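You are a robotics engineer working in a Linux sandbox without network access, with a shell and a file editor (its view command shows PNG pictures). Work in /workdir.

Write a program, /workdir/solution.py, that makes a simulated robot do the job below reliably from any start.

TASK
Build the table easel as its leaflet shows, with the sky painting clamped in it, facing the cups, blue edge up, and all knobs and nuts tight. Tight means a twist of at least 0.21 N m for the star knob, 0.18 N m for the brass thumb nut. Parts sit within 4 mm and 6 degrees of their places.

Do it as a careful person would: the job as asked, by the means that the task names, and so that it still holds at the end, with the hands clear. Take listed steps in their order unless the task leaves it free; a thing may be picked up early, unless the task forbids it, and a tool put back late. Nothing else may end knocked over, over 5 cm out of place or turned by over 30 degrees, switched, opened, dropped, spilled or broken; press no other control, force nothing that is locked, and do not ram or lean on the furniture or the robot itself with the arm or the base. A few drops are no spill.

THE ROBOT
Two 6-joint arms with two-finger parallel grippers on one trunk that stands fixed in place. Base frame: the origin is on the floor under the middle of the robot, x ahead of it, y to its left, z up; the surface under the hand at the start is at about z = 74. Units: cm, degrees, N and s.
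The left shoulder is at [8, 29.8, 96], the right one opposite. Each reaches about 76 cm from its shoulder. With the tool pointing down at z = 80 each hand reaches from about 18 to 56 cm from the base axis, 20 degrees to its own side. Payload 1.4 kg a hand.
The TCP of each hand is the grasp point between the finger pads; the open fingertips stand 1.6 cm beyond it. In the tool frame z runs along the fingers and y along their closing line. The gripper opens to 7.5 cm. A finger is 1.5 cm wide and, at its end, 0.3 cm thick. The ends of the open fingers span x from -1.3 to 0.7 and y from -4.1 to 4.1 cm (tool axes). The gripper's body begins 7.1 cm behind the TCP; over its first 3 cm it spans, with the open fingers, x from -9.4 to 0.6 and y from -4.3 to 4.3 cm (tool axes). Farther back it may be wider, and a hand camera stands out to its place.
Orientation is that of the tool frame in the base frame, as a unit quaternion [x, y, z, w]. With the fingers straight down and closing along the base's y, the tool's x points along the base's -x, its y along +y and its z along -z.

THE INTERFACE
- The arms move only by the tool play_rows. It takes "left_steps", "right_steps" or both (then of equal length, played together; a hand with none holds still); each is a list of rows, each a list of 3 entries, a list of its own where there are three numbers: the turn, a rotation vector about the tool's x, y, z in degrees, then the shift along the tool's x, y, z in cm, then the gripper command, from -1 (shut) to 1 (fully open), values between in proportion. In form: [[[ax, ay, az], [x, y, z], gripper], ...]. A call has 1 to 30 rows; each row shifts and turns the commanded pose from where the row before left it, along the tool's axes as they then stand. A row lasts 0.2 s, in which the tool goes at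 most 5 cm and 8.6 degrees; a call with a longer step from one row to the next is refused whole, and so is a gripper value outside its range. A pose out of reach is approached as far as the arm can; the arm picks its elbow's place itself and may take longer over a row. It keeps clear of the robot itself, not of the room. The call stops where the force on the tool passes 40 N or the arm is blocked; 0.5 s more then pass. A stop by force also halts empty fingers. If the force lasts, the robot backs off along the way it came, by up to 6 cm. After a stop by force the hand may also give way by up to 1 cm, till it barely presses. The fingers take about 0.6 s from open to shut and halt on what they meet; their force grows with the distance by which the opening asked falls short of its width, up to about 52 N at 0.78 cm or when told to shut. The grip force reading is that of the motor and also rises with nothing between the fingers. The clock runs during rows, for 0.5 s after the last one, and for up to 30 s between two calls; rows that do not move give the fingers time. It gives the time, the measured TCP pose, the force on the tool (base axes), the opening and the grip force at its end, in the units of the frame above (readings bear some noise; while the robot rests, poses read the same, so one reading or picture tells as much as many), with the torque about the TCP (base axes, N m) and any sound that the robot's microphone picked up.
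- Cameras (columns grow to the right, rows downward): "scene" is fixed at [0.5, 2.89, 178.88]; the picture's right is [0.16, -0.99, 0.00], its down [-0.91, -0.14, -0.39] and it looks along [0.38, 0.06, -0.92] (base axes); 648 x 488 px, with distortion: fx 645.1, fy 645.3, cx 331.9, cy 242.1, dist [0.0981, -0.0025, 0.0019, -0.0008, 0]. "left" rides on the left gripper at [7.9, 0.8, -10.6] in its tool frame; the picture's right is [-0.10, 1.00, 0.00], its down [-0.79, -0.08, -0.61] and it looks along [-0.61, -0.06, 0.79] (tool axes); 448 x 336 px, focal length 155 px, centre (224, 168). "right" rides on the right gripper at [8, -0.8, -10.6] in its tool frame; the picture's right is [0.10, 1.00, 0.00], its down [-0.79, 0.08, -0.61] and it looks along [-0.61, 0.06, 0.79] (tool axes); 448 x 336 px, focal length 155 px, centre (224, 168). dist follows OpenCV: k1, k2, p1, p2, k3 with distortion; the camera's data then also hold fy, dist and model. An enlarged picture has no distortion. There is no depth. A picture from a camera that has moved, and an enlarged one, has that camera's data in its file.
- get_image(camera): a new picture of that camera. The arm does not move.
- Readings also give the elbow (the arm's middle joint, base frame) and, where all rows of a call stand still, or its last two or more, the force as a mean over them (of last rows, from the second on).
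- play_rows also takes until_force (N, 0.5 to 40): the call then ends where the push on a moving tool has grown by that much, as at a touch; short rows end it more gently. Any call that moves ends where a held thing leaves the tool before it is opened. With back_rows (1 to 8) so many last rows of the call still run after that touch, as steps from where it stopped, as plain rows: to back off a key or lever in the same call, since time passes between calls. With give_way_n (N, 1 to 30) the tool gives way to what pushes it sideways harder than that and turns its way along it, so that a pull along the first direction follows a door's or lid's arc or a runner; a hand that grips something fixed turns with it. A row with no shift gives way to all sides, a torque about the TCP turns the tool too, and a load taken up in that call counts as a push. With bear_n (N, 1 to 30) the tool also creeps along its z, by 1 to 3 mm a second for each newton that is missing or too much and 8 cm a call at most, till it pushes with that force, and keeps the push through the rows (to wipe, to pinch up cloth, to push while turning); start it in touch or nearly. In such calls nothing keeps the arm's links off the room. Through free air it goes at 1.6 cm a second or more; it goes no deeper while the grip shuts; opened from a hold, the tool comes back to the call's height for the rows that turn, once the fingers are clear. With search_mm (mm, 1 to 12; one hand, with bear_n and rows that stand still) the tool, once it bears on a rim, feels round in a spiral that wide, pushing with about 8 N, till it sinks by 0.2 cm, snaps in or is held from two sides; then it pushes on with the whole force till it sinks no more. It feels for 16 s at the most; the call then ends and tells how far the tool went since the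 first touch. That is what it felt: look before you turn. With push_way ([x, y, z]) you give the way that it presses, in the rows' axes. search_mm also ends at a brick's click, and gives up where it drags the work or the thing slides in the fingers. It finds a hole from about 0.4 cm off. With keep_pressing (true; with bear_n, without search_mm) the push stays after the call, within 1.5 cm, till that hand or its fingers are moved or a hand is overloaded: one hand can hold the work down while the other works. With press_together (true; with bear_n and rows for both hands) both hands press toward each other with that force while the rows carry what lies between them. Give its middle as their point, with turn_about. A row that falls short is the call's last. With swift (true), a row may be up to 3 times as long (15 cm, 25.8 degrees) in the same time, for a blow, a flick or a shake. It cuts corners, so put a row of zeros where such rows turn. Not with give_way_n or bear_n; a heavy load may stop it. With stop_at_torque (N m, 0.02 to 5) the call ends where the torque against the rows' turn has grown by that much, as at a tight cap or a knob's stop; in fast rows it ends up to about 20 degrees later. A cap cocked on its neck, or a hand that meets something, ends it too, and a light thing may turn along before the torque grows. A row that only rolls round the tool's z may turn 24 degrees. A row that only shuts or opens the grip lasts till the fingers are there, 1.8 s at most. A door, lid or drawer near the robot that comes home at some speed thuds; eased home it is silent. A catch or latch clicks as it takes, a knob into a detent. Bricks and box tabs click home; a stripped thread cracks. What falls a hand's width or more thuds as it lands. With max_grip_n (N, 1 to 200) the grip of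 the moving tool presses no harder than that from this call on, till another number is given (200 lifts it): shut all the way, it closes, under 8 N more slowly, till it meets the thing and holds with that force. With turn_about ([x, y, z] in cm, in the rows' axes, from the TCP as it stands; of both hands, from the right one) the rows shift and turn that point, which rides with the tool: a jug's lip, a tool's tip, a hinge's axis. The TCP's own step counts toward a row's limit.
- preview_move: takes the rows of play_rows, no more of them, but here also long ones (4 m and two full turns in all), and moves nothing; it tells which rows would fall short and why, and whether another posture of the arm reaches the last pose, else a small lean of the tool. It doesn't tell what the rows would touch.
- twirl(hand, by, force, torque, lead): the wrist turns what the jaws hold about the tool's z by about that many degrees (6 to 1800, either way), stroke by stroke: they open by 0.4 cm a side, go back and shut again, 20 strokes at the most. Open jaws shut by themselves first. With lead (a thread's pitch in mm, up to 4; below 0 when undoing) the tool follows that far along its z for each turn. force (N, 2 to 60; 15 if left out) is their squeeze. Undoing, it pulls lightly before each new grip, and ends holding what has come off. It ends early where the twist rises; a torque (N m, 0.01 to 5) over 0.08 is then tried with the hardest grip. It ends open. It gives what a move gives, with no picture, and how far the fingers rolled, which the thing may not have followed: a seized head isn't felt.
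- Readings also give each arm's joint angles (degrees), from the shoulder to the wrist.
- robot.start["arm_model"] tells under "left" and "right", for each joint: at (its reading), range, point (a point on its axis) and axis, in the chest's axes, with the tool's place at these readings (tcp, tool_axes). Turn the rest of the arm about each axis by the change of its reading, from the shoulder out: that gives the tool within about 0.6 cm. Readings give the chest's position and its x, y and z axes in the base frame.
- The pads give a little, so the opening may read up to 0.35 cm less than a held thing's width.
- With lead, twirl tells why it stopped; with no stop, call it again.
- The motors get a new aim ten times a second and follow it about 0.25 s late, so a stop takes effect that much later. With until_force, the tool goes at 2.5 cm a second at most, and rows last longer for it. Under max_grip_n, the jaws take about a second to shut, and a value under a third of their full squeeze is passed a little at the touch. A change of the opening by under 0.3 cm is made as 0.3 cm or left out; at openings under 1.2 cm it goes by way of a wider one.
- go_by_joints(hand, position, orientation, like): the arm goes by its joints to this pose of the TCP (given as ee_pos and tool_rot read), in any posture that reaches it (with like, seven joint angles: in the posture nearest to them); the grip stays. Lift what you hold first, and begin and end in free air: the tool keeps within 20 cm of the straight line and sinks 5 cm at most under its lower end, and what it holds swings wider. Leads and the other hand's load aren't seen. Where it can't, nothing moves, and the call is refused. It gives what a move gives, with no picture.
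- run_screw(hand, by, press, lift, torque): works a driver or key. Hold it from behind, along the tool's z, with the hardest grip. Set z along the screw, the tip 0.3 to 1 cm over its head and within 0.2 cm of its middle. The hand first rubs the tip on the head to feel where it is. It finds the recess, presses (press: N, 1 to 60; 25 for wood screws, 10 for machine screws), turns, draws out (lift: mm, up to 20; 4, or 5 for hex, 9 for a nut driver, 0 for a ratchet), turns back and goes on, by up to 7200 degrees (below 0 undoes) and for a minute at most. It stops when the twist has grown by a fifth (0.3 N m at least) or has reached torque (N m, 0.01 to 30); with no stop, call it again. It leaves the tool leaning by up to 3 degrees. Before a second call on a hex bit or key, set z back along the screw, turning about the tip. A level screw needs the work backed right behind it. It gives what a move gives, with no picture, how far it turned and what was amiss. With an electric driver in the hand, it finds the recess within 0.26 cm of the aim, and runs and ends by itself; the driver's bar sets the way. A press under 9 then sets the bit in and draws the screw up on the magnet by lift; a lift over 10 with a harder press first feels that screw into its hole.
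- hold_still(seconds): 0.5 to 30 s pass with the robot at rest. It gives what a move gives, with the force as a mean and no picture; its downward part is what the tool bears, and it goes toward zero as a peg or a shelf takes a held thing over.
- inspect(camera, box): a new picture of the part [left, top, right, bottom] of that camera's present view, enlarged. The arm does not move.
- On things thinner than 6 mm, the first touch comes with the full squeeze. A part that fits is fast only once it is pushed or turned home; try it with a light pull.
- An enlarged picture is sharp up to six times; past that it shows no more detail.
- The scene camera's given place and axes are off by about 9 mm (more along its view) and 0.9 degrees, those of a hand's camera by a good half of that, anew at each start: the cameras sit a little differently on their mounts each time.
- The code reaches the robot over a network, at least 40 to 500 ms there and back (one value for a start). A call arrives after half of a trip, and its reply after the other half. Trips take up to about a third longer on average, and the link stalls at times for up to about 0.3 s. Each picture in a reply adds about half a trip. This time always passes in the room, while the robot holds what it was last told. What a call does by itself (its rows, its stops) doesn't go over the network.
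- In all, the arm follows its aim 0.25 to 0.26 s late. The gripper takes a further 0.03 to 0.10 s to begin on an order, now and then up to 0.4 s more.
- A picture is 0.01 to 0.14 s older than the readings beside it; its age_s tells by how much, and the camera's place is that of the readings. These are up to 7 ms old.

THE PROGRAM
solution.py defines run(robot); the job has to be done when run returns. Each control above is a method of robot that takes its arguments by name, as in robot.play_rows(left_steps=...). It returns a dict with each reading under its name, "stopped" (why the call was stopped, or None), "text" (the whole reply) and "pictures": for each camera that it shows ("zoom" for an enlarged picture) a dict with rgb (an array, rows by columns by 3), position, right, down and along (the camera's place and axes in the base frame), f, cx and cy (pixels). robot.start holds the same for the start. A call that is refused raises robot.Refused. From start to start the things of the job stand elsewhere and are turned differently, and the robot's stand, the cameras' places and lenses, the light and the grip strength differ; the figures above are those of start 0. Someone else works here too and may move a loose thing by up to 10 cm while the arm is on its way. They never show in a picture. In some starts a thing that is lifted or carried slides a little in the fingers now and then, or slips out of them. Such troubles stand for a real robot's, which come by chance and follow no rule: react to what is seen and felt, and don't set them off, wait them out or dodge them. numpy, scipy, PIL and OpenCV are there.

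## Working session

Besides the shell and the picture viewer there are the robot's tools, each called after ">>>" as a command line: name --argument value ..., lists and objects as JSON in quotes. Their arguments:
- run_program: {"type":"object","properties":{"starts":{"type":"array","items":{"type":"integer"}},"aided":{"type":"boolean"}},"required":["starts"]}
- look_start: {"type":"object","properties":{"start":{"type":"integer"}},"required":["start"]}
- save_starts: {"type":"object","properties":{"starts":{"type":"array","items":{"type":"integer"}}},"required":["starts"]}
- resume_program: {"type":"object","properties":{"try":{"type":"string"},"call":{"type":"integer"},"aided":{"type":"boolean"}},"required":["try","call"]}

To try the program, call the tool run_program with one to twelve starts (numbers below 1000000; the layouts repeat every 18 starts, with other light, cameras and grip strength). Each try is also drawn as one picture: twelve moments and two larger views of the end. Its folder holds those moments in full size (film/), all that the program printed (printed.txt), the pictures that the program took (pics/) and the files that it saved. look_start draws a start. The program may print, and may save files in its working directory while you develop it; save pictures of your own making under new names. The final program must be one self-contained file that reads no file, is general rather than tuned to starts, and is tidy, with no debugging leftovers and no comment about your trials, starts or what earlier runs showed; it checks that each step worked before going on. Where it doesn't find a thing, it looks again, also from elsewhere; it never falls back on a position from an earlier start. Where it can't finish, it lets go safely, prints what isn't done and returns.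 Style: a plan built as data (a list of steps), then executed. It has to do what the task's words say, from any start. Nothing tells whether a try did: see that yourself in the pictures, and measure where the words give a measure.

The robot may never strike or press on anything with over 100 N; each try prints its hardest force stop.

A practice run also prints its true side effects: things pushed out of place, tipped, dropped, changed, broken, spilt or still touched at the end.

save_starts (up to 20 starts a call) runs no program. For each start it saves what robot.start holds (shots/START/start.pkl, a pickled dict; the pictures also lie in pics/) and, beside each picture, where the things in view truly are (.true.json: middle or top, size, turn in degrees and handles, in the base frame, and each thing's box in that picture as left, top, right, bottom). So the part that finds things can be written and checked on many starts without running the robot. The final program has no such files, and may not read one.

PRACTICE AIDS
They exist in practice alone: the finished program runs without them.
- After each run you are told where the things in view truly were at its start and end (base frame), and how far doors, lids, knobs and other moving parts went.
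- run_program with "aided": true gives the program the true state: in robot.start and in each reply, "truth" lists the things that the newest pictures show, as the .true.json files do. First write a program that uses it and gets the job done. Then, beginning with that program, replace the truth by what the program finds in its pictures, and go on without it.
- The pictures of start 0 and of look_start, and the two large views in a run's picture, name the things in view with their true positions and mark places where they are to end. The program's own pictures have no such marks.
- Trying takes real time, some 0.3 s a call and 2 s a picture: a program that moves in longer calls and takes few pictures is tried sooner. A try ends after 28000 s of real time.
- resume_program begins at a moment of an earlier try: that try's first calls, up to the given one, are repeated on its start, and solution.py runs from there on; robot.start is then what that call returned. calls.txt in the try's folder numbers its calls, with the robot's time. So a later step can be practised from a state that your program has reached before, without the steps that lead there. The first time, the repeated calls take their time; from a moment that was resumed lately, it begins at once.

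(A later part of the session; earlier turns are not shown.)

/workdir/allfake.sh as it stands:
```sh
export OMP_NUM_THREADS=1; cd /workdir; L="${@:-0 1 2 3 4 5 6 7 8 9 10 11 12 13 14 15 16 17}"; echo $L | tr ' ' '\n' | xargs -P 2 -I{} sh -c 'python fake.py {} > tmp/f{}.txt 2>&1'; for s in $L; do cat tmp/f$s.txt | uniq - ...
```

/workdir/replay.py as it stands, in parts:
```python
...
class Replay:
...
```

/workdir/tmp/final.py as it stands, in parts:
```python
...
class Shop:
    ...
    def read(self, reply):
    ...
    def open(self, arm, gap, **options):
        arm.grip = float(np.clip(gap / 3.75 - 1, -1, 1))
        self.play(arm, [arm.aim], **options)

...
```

```bash
cd /workdir && pkill -f allfake.sh; pkill xargs; pkill -f fake.py; export OMP_NUM_THREADS=1; (K='TROUBLE|BUG|Error' python fake.py 5 > tmp/a.txt 2>&1 &); cat > t73.py <<'E'
# the final build against recorded replies
import sys,os,pickle,time
from replay import *
d='/workdir/runs/047_start228'; R=Replay(d,120)
G={'__name__':'sol'}; exec(compile(open('/workdir/tmp/final.py').read(),'solution.py','exec'),G)
try: G['run'](R)
except End: print('end at',R.n)
E
python fin.py; timeout 200 python t73.py; sleep 20; cat tmp/a.txt; tail -60 tmp/final.py
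```

```text
undefined set()
lines 2586 longest 140
end at 121
        for arm in self.arms:
            self.draw_off(arm, arm.gap)
            self.park(arm)


# ---------------------------------------------------------------- the plan

UPPER_WORKS = ["right upright", "left upright", "right peg", "left peg", "ledge", "painting", "top clamp", "head rail",
               "left nut", "right nut", "left cup", "right cup"]
PLAN = [
    ("survey",),
    ("mount", "foot beam"),
    ("mount", "left knob"), ("tighten", "left knob"),
    ("mount", "right knob"), ("tighten", "right knob"),
    ("gather",), ("face_easel", UPPER_WORKS), ("gather",), ("lay_ready", UPPER_WORKS),
    ("mount", "right upright"), ("mount", "left upright"),
    ("mount", "right peg"), ("mount", "left peg"),
    ("mount", "ledge"),
    ("mount", "painting"),
    ("mount", "top clamp"),
    ("mount", "head rail"),
    ("mount", "left nut"), ("tighten", "left nut"),
    ("mount", "right nut"), ("tighten", "right nut"),
    ("mount", "left cup"), ("mount", "right cup"),
    ("stand_clear",),
]
WORK = ("mount", "tighten")
TRIES = 8


def title(step):
    return " ".join(word for word in step if isinstance(word, str))


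def attempt(builder, step):
    """Carry out one step of the plan, with some new tries; returns what kept it from being done, if anything."""
    trouble = None
    for k in range(TRIES):
        try:
            if isinstance(trouble, Lost):
                builder.find_again(trouble.body)
            elif k % 3 == 2:
                builder.look_round()
            getattr(builder, step[0])(*step[1:])
            return None
        except Exception as error:
            trouble = error
            print("Try %d at '%s' was broken off: %s." % (k + 1, title(step), error))
    return trouble


def run(robot):
    builder = Builder(robot)
    for k, step in enumerate(PLAN):
        trouble = attempt(builder, step)
        if trouble:
            attempt(builder, PLAN[-1])
            print("Stopped, because %s. Not done: %s." % (trouble, "; ".join(title(step) for step in PLAN[k:] if step[0] in WORK)))
            return
    print("The easel is built.")
```

```bash
cd /workdir && for i in $(seq 20); do pgrep -f "fake.py" >/dev/null && sleep 4; done; cat tmp/a.txt; cp -r src bak/src_2322; python fin.py solution.py; cp solution.py bak/final_v1.py; md5sum solution.py
```

```text
The easel is built.
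== 5 85s sim 1434 pics 361 calls 523

undefined set()
lines 2586 longest 140
eb7a53eabc973880c4c255fe6143adec  solution.py
```

>>> run_program --starts '[234,235,236,237,238,239,240,241]'

```text
start 234: the program ran to its end; ended at 1396 s after 675 calls; force stops 0; side effects: none; picture: runs/049_start234/film.png
truly, at the start (base frame, cm): easel base middle [33.2, 14.8, 77.5], turned -94.0 degrees; foot beam middle [17.6, 14.1, 75.8], turned -91.0 degrees; easel upright middle [28.0, 32.2, 74.9], turned -88.0 degrees; ledge peg middle [22.4, 20.0, 76.4], turned 104.0 degrees; dipper cup middle [17.8, -2.4, 75.7], turned -95.0 degrees; easel upright middle [28.3, 37.6, 74.9], turned -85.0 degrees; ledge peg middle [22.4, 24.3, 76.4], turned -16.0 degrees; dipper cup middle [59.1, -2.0, 75.7], turned 117.0 degrees; canvas ledge middle [29.2, 48.8, 76.0], turned -168.0 degrees; sky painting middle [44.1, -16.2, 81.3], turned -86.0 degrees; top clamp middle [32.9, -9.6, 75.1], turned -87.0 degrees; head rail middle [23.8, -7.6, 74.6], turned 86.0 degrees; star knob middle [27.3, -26.1, 74.7], turned 91.0 degrees; brass thumb nut middle [46.2, 35.2, 74.7], turned 81.0 degrees; star knob middle [33.3, -25.3, 74.7], turned 0.0 degrees; brass thumb nut middle [49.8, 8.3, 74.7], turned -87.0 degrees
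truly, at the end (base frame, cm): easel base middle [37.1, 13.5, 77.5], turned -58.0 degrees; foot beam middle [40.1, 15.6, 77.8], turned -58.0 degrees; easel upright middle [42.8, 11.3, 89.1], turned -58.0 degrees; ledge peg middle [42.2, 10.9, 81.2], turned 115.0 degrees; dipper cup middle [17.8, -2.4, 75.7], turned -95.0 degrees; easel upright middle [37.5, 19.8, 89.1], turned -58.0 degrees; ledge peg middle [36.8, 19.4, 81.2], turned 123.0 degrees; dipper cup middle [59.1, -2.0, 75.7], turned 117.0 degrees; canvas ledge middle [45.2, 45.1, 76.0], turned -45.0 degrees; sky painting middle [44.1, -16.2, 81.3], turned -86.0 degrees; top clamp middle [32.9, -9.6, 75.1], turned -87.0 degrees; head rail middle [23.8, -7.6, 74.6], turned 86.0 degrees; star knob middle [45.6, 7.1, 80.3], turned 169.0 degrees; brass thumb nut middle [46.2, 35.2, 74.7], turned 81.0 degrees; star knob middle [34.9, 24.0, 80.3], turned 96.0 degrees; brass thumb nut middle [54.1, 3.1, 74.7], turned -87.0 degrees
Try 1 at 'mount ledge' was broken off: no hand can bring the ledge to its seat.
Try 2 at 'mount ledge' was broken off: no hand can bring the ledge to its seat.
Try 3 at 'mount ledge' was broken off: no hand can bring the ledge to its seat.
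Try 4 at 'mount ledge' was broken off: no hand can bring the ledge to its seat.
Try 5 at 'mount ledge' was broken off: no hand can bring the ledge to its seat.
Try 6 at 'mount ledge' was broken off: no hand can bring the ledge to its seat.
Try 7 at 'mount ledge' was broken off: no hand can bring the ledge to its seat.
Try 8 at 'mount ledge' was broken off: no hand can bring the ledge to its seat.
Stopped, because no hand can bring the ledge to its seat. Not done: mount ledge; mount painting; mount top clamp; mount head rail; mount left nut; tighten left nut; mount right nut; tighten right nut; mount left cup; mount right cup.

start 235: the program ran to its end; ended at 2677 s after 1239 calls; force stops 0; side effects: none; picture: runs/049_start235/film.png
truly, at the start (base frame, cm): easel base middle [38.9, 10.4, 77.5], turned 95.0 degrees; foot beam middle [53.0, 10.1, 75.8], turned -95.0 degrees; easel upright middle [45.9, 27.5, 74.9], turned -94.0 degrees; ledge peg middle [48.1, 47.4, 76.4], turned -57.0 degrees; dipper cup middle [33.6, -24.5, 75.7], turned 63.0 degrees; easel upright middle [42.9, 33.0, 74.9], turned -95.0 degrees; ledge peg middle [68.9, 24.3, 76.4], turned -44.0 degrees; dipper cup middle [44.4, -29.4, 75.7], turned 17.0 degrees; canvas ledge middle [42.7, 39.8, 76.0], turned -2.0 degrees; sky painting middle [60.8, -15.9, 81.3], turned -89.0 degrees; top clamp middle [46.4, -13.8, 75.1], turned -102.0 degrees; head rail middle [32.1, -11.3, 74.6], turned -95.0 degrees; star knob middle [55.0, -23.3, 74.7], turned -78.0 degrees; brass thumb nut middle [59.7, 33.0, 74.7], turned 20.0 degrees; star knob middle [55.9, -7.7, 74.7], turned 21.0 degrees; brass thumb nut middle [62.3, 4.0, 74.7], turned 58.0 degrees
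truly, at the end (base frame, cm): easel base middle [42.5, -0.1, 77.5], turned -61.0 degrees; foot beam middle [45.9, 1.7, 77.8], turned 119.0 degrees; ledge peg middle [47.6, -3.1, 81.2], turned -48.0 degrees; dipper cup middle [42.5, -8.1, 76.7], turned 137.0 degrees; easel upright middle [43.3, 6.0, 89.1], turned -61.0 degrees; ledge peg middle [42.7, 5.7, 81.2], turned 117.0 degrees; dipper cup middle [35.7, 4.1, 76.7], turned 63.0 degrees; canvas ledge middle [44.8, 1.1, 83.8], turned -61.0 degrees; sky painting middle [43.9, 0.5, 90.5], turned -61.0 degrees; top clamp middle [44.8, 1.1, 97.5], turned -61.0 degrees; head rail middle [45.7, 1.5, 100.4], turned -60.0 degrees; star knob middle [40.9, 10.4, 80.3], turned 148.0 degrees; brass thumb nut middle [43.3, 5.9, 101.7], turned -31.0 degrees; brass thumb nut middle [48.1, -2.7, 101.7], turned 55.0 degrees; long stretcher bar middle [32.5, -69.0, 75.7], turned 90.0 degrees
The easel is built.

start 236: the program ran to its end; ended at 2099 s after 1109 calls; force stops 0; side effects: none; picture: runs/049_start236/film.png
truly, at the start (base frame, cm): easel base middle [44.5, 22.2, 77.5], turned -91.0 degrees; foot beam middle [26.3, 21.4, 75.8], turned -94.0 degrees; easel upright middle [40.3, 38.5, 74.9], turned -94.0 degrees; ledge peg middle [57.5, 7.2, 76.4], turned 39.0 degrees; dipper cup middle [25.8, -13.2, 75.7], turned 82.0 degrees; easel upright middle [41.9, 44.4, 74.9], turned -89.0 degrees; ledge peg middle [51.3, 2.8, 76.4], turned -161.0 degrees; dipper cup middle [35.4, -10.2, 75.7], turned -131.0 degrees; canvas ledge middle [37.2, 52.0, 76.0], turned -9.0 degrees; sky painting middle [53.1, -9.8, 81.3], turned -89.0 degrees; top clamp middle [43.2, -2.8, 75.1], turned -89.0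 degrees; head rail middle [27.4, 0.1, 74.6], turned -103.0 degrees; star knob middle [33.9, -0.5, 74.7], turned -124.0 degrees; brass thumb nut middle [33.7, 9.3, 74.7], turned 99.0 degrees; star knob middle [64.1, 9.0, 74.7], turned -125.0 degrees; brass thumb nut middle [55.6, 17.4, 74.7], turned -173.0 degrees
truly, at the end (base frame, cm): easel base middle [38.2, 21.9, 77.5], turned -51.0 degrees; foot beam middle [41.0, 24.2, 77.8], turned -51.0 degrees; easel upright middle [44.1, 20.3, 89.1], turned -51.0 degrees; ledge peg middle [37.2, 27.6, 81.2], turned -37.0 degrees; dipper cup middle [39.6, 13.9, 76.7], turned -163.0 degrees; easel upright middle [37.8, 28.0, 89.1], turned -51.0 degrees; ledge peg middle [43.5, 19.8, 81.2], turned 132.0 degrees; dipper cup middle [30.8, 24.8, 76.7], turned -124.0 degrees; canvas ledge middle [40.1, 23.4, 83.8], turned -51.0 degrees; sky painting middle [39.3, 22.8, 90.5], turned -51.0 degrees; top clamp middle [40.1, 23.5, 97.5], turned -51.0 degrees; head rail middle [40.9, 24.1, 100.4], turned -51.0 degrees; star knob middle [34.8, 32.0, 80.3], turned -128.0 degrees; brass thumb nut middle [37.7, 27.9, 101.7], turned 104.0 degrees; star knob middle [47.4, 16.5, 80.3], turned -144.0 degrees; brass thumb nut middle [44.0, 20.2, 101.7], turned -124.0 degrees
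The easel is built.

start 237: the program ran to its end; ended at 3110 s after 1438 calls; force stops 0; side effects: none; picture: runs/049_start237/film.png
truly, at the start (base frame, cm): easel base middle [43.7, 15.0, 77.5], turned -90.0 degrees; foot beam middle [29.6, 14.6, 75.8], turned 91.0 degrees; easel upright middle [36.9, 31.7, 74.9], turned -95.0 degrees; ledge peg middle [58.3, 33.9, 76.4], turned 149.0 degrees; dipper cup middle [36.8, -21.5, 75.7], turned -90.0 degrees; easel upright middle [39.2, 37.0, 74.9], turned -88.0 degrees; ledge peg middle [59.3, 9.6, 76.4], turned 129.0 degrees; dipper cup middle [43.2, -25.8, 75.7], turned 169.0 degrees; canvas ledge middle [47.9, 44.6, 76.0], turned -5.0 degrees; sky painting middle [54.5, -11.1, 81.3], turned -95.0 degrees; top clamp middle [45.6, -8.3, 75.1], turned -93.0 degrees; head rail middle [27.2, -7.5, 74.6], turned -101.0 degrees; star knob middle [38.3, -12.4, 74.7], turned 127.0 degrees; brass thumb nut middle [34.6, -1.3, 74.7], turned 0.0 degrees; star knob middle [72.3, -5.6, 74.7], turned 130.0 degrees; brass thumb nut middle [72.3, 2.1, 74.7], turned -176.0 degrees
truly, at the end (base frame, cm): easel base middle [38.2, 13.8, 77.5], turned -51.0 degrees; foot beam middle [41.1, 16.1, 77.8], turned 129.0 degrees; dipper cup middle [30.8, 16.7, 76.7], turned -6.0 degrees; easel upright middle [37.9, 19.9, 89.1], turned -51.0 degrees; dipper cup middle [39.6, 5.9, 76.7], turned -93.0 degrees; canvas ledge middle [40.2, 15.4, 83.8], turned -51.0 degrees; sky painting middle [39.4, 14.7, 90.5], turned -51.0 degrees; top clamp middle [40.2, 15.4, 97.5], turned -51.0 degrees; head rail middle [40.9, 16.0, 100.4], turned -51.0 degrees; brass thumb nut middle [37.8, 19.9, 101.7], turned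 5.0 degrees; star knob middle [47.4, 8.4, 80.3], turned 100.0 degrees; brass thumb nut middle [44.1, 12.2, 101.7], turned 166.0 degrees; long stretcher bar middle [27.5, -64.0, 75.7], turned 90.0 degrees
Try 1 at 'mount left knob' was broken off: the knob is not where it was.
Try 1 at 'tighten right knob' was broken off: the base is not where it was.
Try 1 at 'mount left cup' was broken off: the cup does not go in.
The easel is built.

start 238: the program ran to its end; ended at 1972 s after 1221 calls; force stops 0; side effects: none; picture: runs/049_start238/film.png
truly, at the start (base frame, cm): easel base middle [39.1, 7.6, 77.5], turned -91.0 degrees; foot beam middle [21.8, 4.6, 75.8], turned -89.0 degrees; easel upright middle [34.6, 23.4, 74.9], turned -90.0 degrees; ledge peg middle [58.9, 28.8, 76.4], turned 20.0 degrees; dipper cup middle [24.5, -35.3, 75.7], turned 3.0 degrees; easel upright middle [38.5, 29.0, 74.9], turned -98.0 degrees; ledge peg middle [27.3, 15.0, 76.4], turned -2.0 degrees; dipper cup middle [44.5, -25.1, 75.7], turned -1.0 degrees; canvas ledge middle [36.7, 38.2, 76.0], turned 11.0 degrees; sky painting middle [54.4, -23.8, 81.3], turned -59.0 degrees; top clamp middle [37.9, -12.8, 75.1], turned -1.0 degrees; head rail middle [28.8, 2.9, 74.6], turned 88.0 degrees; star knob middle [36.2, -35.1, 74.7], turned 32.0 degrees; brass thumb nut middle [49.0, -8.9, 74.7], turned -91.0 degrees; star knob middle [55.4, -0.8, 74.7], turned 16.0 degrees; brass thumb nut middle [55.8, 21.9, 74.7], turned 21.0 degrees
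truly, at the end (base frame, cm): easel base middle [41.3, 6.2, 77.5], turned -45.0 degrees; foot beam middle [43.9, 8.7, 77.8], turned -45.0 degrees; easel upright middle [40.4, 12.3, 89.1], turned -45.0 degrees; ledge peg middle [58.9, 28.8, 76.4], turned 20.0 degrees; dipper cup middle [24.5, -35.3, 75.7], turned 3.0 degrees; easel upright middle [47.5, 5.2, 89.1], turned -45.0 degrees; ledge peg middle [46.9, 4.6, 81.2], turned 134.0 degrees; dipper cup middle [44.5, -25.1, 75.7], turned -1.0 degrees; canvas ledge middle [36.7, 38.2, 76.0], turned 11.0 degrees; sky painting middle [54.4, -23.8, 81.3], turned -59.0 degrees; top clamp middle [37.9, -12.8, 75.1], turned -1.0 degrees; head rail middle [24.3, -3.3, 74.6], turned 105.0 degrees; star knob middle [36.9, 15.9, 80.3], turned 172.0 degrees; brass thumb nut middle [49.0, -8.9, 74.7], turned -91.0 degrees; star knob middle [51.0, 1.7, 80.3], turned 49.0 degrees; brass thumb nut middle [55.8, 21.9, 74.7], turned 21.0 degrees
Try 1 at 'mount right peg' was broken off: the peg does not sit in its place.
Try 2 at 'mount right peg' was broken off: the peg does not sit in its place.
Try 3 at 'mount right peg' was broken off: the peg does not sit in its place.
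Try 4 at 'mount right peg' was broken off: the peg does not sit in its place.
Try 5 at 'mount right peg' was broken off: the peg does not sit in its place.
Try 6 at 'mount right peg' was broken off: the peg does not sit in its place.
Try 7 at 'mount right peg' was broken off: the peg does not sit in its place.
Try 8 at 'mount right peg' was broken off: the peg does not sit in its place.
Stopped, because the peg does not sit in its place. Not done: mount right peg; mount left peg; mount ledge; mount painting; mount top clamp; mount head rail; mount left nut; tighten left nut; mount right nut; tighten right nut; mount left cup; mount right cup.

start 239: the program ran to its end; ended at 1585 s after 707 calls; force stops 0; side effects: none; picture: runs/049_start239/film.png
truly, at the start (base frame, cm): easel base middle [44.0, 7.3, 77.5], turned -89.0 degrees; foot beam middle [27.0, 7.3, 75.8], turned -86.0 degrees; easel upright middle [40.5, 23.1, 74.9], turned -93.0 degrees; ledge peg middle [32.8, -5.8, 76.4], turned 152.0 degrees; dipper cup middle [35.6, -23.8, 75.7], turned 94.0 degrees; easel upright middle [44.5, 29.5, 74.9], turned -87.0 degrees; ledge peg middle [46.3, -8.8, 76.4], turned -103.0 degrees; dipper cup middle [34.3, -31.2, 75.7], turned 142.0 degrees; canvas ledge middle [37.3, 38.4, 76.0], turned 0.0 degrees; sky painting middle [54.8, -19.5, 81.3], turned -85.0 degrees; top clamp middle [45.2, -20.3, 75.1], turned -84.0 degrees; head rail middle [27.4, -18.7, 74.6], turned -111.0 degrees; star knob middle [36.7, -13.1, 74.7], turned 113.0 degrees; brass thumb nut middle [62.3, 27.6, 74.7], turned -163.0 degrees; star knob middle [62.6, -28.9, 74.7], turned -21.0 degrees; brass thumb nut middle [60.4, -10.5, 74.7], turned 147.0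 degrees
truly, at the end (base frame, cm): easel base middle [38.4, 4.2, 77.5], turned -52.0 degrees; foot beam middle [41.2, 6.6, 77.8], turned -51.0 degrees; easel upright middle [44.3, 2.7, 89.1], turned -51.0 degrees; ledge peg middle [43.4, 2.0, 81.2], turned -47.0 degrees; dipper cup middle [35.6, -23.8, 75.7], turned 94.0 degrees; easel upright middle [38.1, 10.5, 89.1], turned -51.0 degrees; ledge peg middle [37.5, 10.0, 81.2], turned -54.0 degrees; dipper cup middle [34.3, -31.2, 75.7], turned 142.0 degrees; canvas ledge middle [37.3, 38.4, 76.0], turned 0.0 degrees; sky painting middle [24.1, 23.8, 80.5], turned -90.0 degrees; top clamp middle [45.2, -23.9, 75.1], turned -60.0 degrees; head rail middle [27.4, -18.7, 74.6], turned -111.0 degrees; star knob middle [35.1, 14.4, 80.3], turned 170.0 degrees; brass thumb nut middle [62.3, 27.6, 74.7], turned -163.0 degrees; star knob middle [47.5, -1.3, 80.3], turned 18.0 degrees; brass thumb nut middle [60.4, -10.5, 74.7], turned 147.0 degrees
Try 1 at 'face_easel' was broken off: the painting is not where it was.
Try 1 at 'mount ledge' was broken off: no hand can bring the ledge to its seat.
Try 2 at 'mount ledge' was broken off: no hand can bring the ledge to its seat.
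Try 3 at 'mount ledge' was broken off: no hand can bring the ledge to its seat.
Try 4 at 'mount ledge' was broken off: no hand can bring the ledge to its seat.
Try 5 at 'mount ledge' was broken off: no hand can bring the ledge to its seat.
Try 6 at 'mount ledge' was broken off: no hand can bring the ledge to its seat.
Try 7 at 'mount ledge' was broken off: no hand can bring the ledge to its seat.
Try 8 at 'mount ledge' was broken off: no hand can bring the ledge to its seat.
Stopped, because no hand can bring the ledge to its seat. Not done: mount ledge; mount painting; mount top clamp; mount head rail; mount left nut; tighten left nut; mount right nut; tighten right nut; mount left cup; mount right cup.

start 240: the program ran to its end; ended at 2951 s after 1263 calls; force stops 0; side effects: none; picture: runs/049_start240/film.png
truly, at the start (base frame, cm): easel base middle [39.9, 11.4, 77.5], turned -89.0 degrees; foot beam middle [22.5, 9.7, 75.8], turned -88.0 degrees; easel upright middle [37.3, 28.6, 74.9], turned -91.0 degrees; ledge peg middle [25.4, 24.9, 76.4], turned -160.0 degrees; dipper cup middle [29.7, -8.5, 75.7], turned 128.0 degrees; easel upright middle [36.6, 34.1, 74.9], turned -90.0 degrees; ledge peg middle [62.0, 13.6, 76.4], turned -77.0 degrees; dipper cup middle [39.2, -26.2, 75.7], turned 37.0 degrees; canvas ledge middle [42.9, 40.8, 76.0], turned -175.0 degrees; sky painting middle [46.4, -17.2, 81.3], turned -87.0 degrees; top clamp middle [59.1, -4.1, 75.1], turned -88.0 degrees; head rail middle [23.2, -12.5, 74.6], turned -95.0 degrees; star knob middle [51.5, 3.2, 74.7], turned 88.0 degrees; brass thumb nut middle [57.4, 14.2, 74.7], turned -124.0 degrees; star knob middle [28.6, 1.7, 74.7], turned -105.0 degrees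; brass thumb nut middle [36.6, -16.6, 74.7], turned 77.0 degrees
truly, at the end (base frame, cm): easel base middle [36.4, 7.6, 77.5], turned -71.0 degrees; foot beam middle [40.0, 8.8, 77.8], turned -71.0 degrees; easel upright middle [41.5, 4.1, 89.1], turned -71.0 degrees; ledge peg middle [40.8, 3.8, 81.2], turned 96.0 degrees; dipper cup middle [30.5, 13.0, 76.7], turned -14.0 degrees; easel upright middle [38.3, 13.5, 89.1], turned -71.0 degrees; ledge peg middle [37.5, 13.3, 81.2], turned 107.0 degrees; dipper cup middle [35.0, -0.3, 76.7], turned 103.0 degrees; canvas ledge middle [38.9, 8.4, 83.8], turned -71.0 degrees; sky painting middle [37.9, 8.0, 90.5], turned -72.0 degrees; top clamp middle [38.9, 8.5, 97.5], turned -71.0 degrees; head rail middle [39.8, 8.7, 100.4], turned -72.0 degrees; star knob middle [43.2, -0.7, 80.3], turned 76.0 degrees; brass thumb nut middle [38.2, 13.5, 101.7], turned -151.0 degrees; star knob middle [36.8, 18.3, 80.3], turned -83.0 degrees; brass thumb nut middle [41.4, 4.0, 101.7], turned 76.0 degrees
Try 1 at 'mount right upright' was broken off: the upright is not where it was.
Try 1 at 'mount left peg' was broken off: there is no free way for the right arm.
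Try 1 at 'mount left cup' was broken off: the cup is not where it was.
The easel is built.

start 241: the program ran to its end; ended at 2349 s after 1199 calls; force stops 0; side effects: none; picture: runs/049_start241/film.png
truly, at the start (base frame, cm): easel base middle [30.4, 21.2, 77.5], turned -87.0 degrees; foot beam middle [17.4, 21.0, 75.8], turned -91.0 degrees; easel upright middle [32.1, 37.8, 74.9], turned -86.0 degrees; ledge peg middle [47.6, 7.1, 76.4], turned 139.0 degrees; dipper cup middle [20.0, -16.2, 75.7], turned -152.0 degrees; easel upright middle [30.3, 42.9, 74.9], turned -89.0 degrees; ledge peg middle [50.9, 11.1, 76.4], turned 45.0 degrees; dipper cup middle [32.9, -20.3, 75.7], turned -25.0 degrees; canvas ledge middle [27.9, 51.8, 76.0], turned 18.0 degrees; sky painting middle [43.8, -5.5, 81.3], turned -91.0 degrees; top clamp middle [33.9, -2.5, 75.1], turned -86.0 degrees; head rail middle [17.8, -3.4, 74.6], turned -98.0 degrees; star knob middle [24.1, -0.8, 74.7], turned 79.0 degrees; brass thumb nut middle [50.6, 37.7, 74.7], turned 54.0 degrees; star knob middle [25.4, -9.0, 74.7], turned -179.0 degrees; brass thumb nut middle [50.8, -6.6, 74.7], turned 33.0 degrees
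truly, at the end (base frame, cm): easel base middle [33.9, 15.9, 77.5], turned -50.0 degrees; foot beam middle [36.8, 18.3, 77.8], turned -51.0 degrees; ledge peg middle [39.3, 13.8, 81.2], turned -51.0 degrees; dipper cup middle [35.4, 8.0, 76.7], turned 37.0 degrees; easel upright middle [39.9, 14.3, 89.1], turned -51.0 degrees; ledge peg middle [33.0, 21.6, 81.2], turned 117.0 degrees; dipper cup middle [26.4, 18.8, 76.7], turned 88.0 degrees; canvas ledge middle [35.9, 17.5, 83.8], turned -51.0 degrees; sky painting middle [35.1, 16.8, 90.5], turned -51.0 degrees; top clamp middle [35.8, 17.5, 97.5], turned -51.0 degrees; head rail middle [36.7, 18.1, 100.4], turned 129.0 degrees; star knob middle [30.4, 26.0, 80.3], turned 151.0 degrees; brass thumb nut middle [39.8, 14.3, 101.7], turned 28.0 degrees; star knob middle [43.2, 10.6, 80.3], turned -136.0 degrees; brass thumb nut middle [33.4, 22.0, 101.7], turned 19.0 degrees; long stretcher bar middle [17.5, -59.0, 75.7], turned 90.0 degrees
The easel is built.
```

```bash
cd /workdir; ls runs/049_start234 | head; head -c 1500 runs/049_start234/calls.txt; echo; tail -n 4 runs/049_start238/calls.txt | cut -c1-400; ls runs/049_start234/pics | wc -l; ls runs/049_start234/pics | tail -4; cat runs/049_start234/pics/$(ls runs/049_start234/pics | tail -2 | head -1) | head -c 800
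```

```text
calls.txt
film
film.png
pics
printed.txt
solution.py
1 4.2 s play_rows
2 9.9 s play_rows
3 10.1 s inspect
4 10.3 s inspect
5 10.6 s inspect
6 10.9 s inspect
7 11.1 s inspect
8 11.3 s inspect
9 23.9 s play_rows
10 24.0 s get_image
11 27.5 s play_rows
12 27.6 s get_image
13 34.7 s play_rows
14 34.9 s get_image
15 41.3 s play_rows
16 45.0 s play_rows
17 45.2 s get_image
18 48.8 s play_rows
19 48.9 s get_image
20 52.0 s play_rows
21 52.1 s get_image
22 55.7 s play_rows
23 55.8 s get_image
24 59.9 s play_rows
25 60.0 s get_image
26 66.8 s play_rows
27 92.0 s play_rows
28 97.7 s play_rows
29 103.9 s play_rows
30 104.0 s get_image
31 104.7 s get_image
32 104.9 s inspect
33 109.0 s play_rows
34 111.7 s play_rows
35 111.9 s get_image
36 112.1 s inspect
37 115.6 s play_rows
38 116.6 s play_rows
39 117.5 s play_rows
40 119.4 s play_rows
41 121.5 s play_rows
42 121.6 s get_image
43 127.5 s play_rows
44 131.8 s play_rows
45 131.9 s get_image
46 132.2 s inspect
47 135.6 s play_rows
48 138.3 s play_rows
49 138.4 s get_image
50 138.6 s inspect
51 142.0 s play_rows
52 142.2 s get_image
53 142.4 s inspect
54 145.1 s play_rows
55 147.4 s play_rows
56 149.6 s play_rows
57 149.8 s get_image
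58 150.0 s inspect
59 151.4 s play_rows
60 153.6 s play_rows
61 153.8 s get_image
62 154.0 s inspect
63 155.9 s play_rows
64 162.2 s play_rows
65 162.3 s get_image
66 162.5 s inspect
67 166.4 s play_rows
68 166.6 s get_image
69 166.9 s inspect
70 169.7 s play_rows
71 173.2 s play_rows
72 175.8 s play_rows
73 177.4 s play_rows
74 179.4 s play_rows
75 179.6 s get_
1218 1962.4 s get_image
1219 1962.5 s inspect
1220 1970.4 s play_rows
1221 1972.3 s play_rows
568
726_right.json
726_right.png
728_right.json
728_right.png
{"position": [30.02, -7.87, 104.39], "right": [-0.7056, 0.7085, 0.0116], "down": [0.4347, 0.4199, 0.7966], "along": [0.5596, 0.5673, -0.6043], "f": 155.0, "cx": 224.0, "cy": 168.0, "age_s": 0.035}
```

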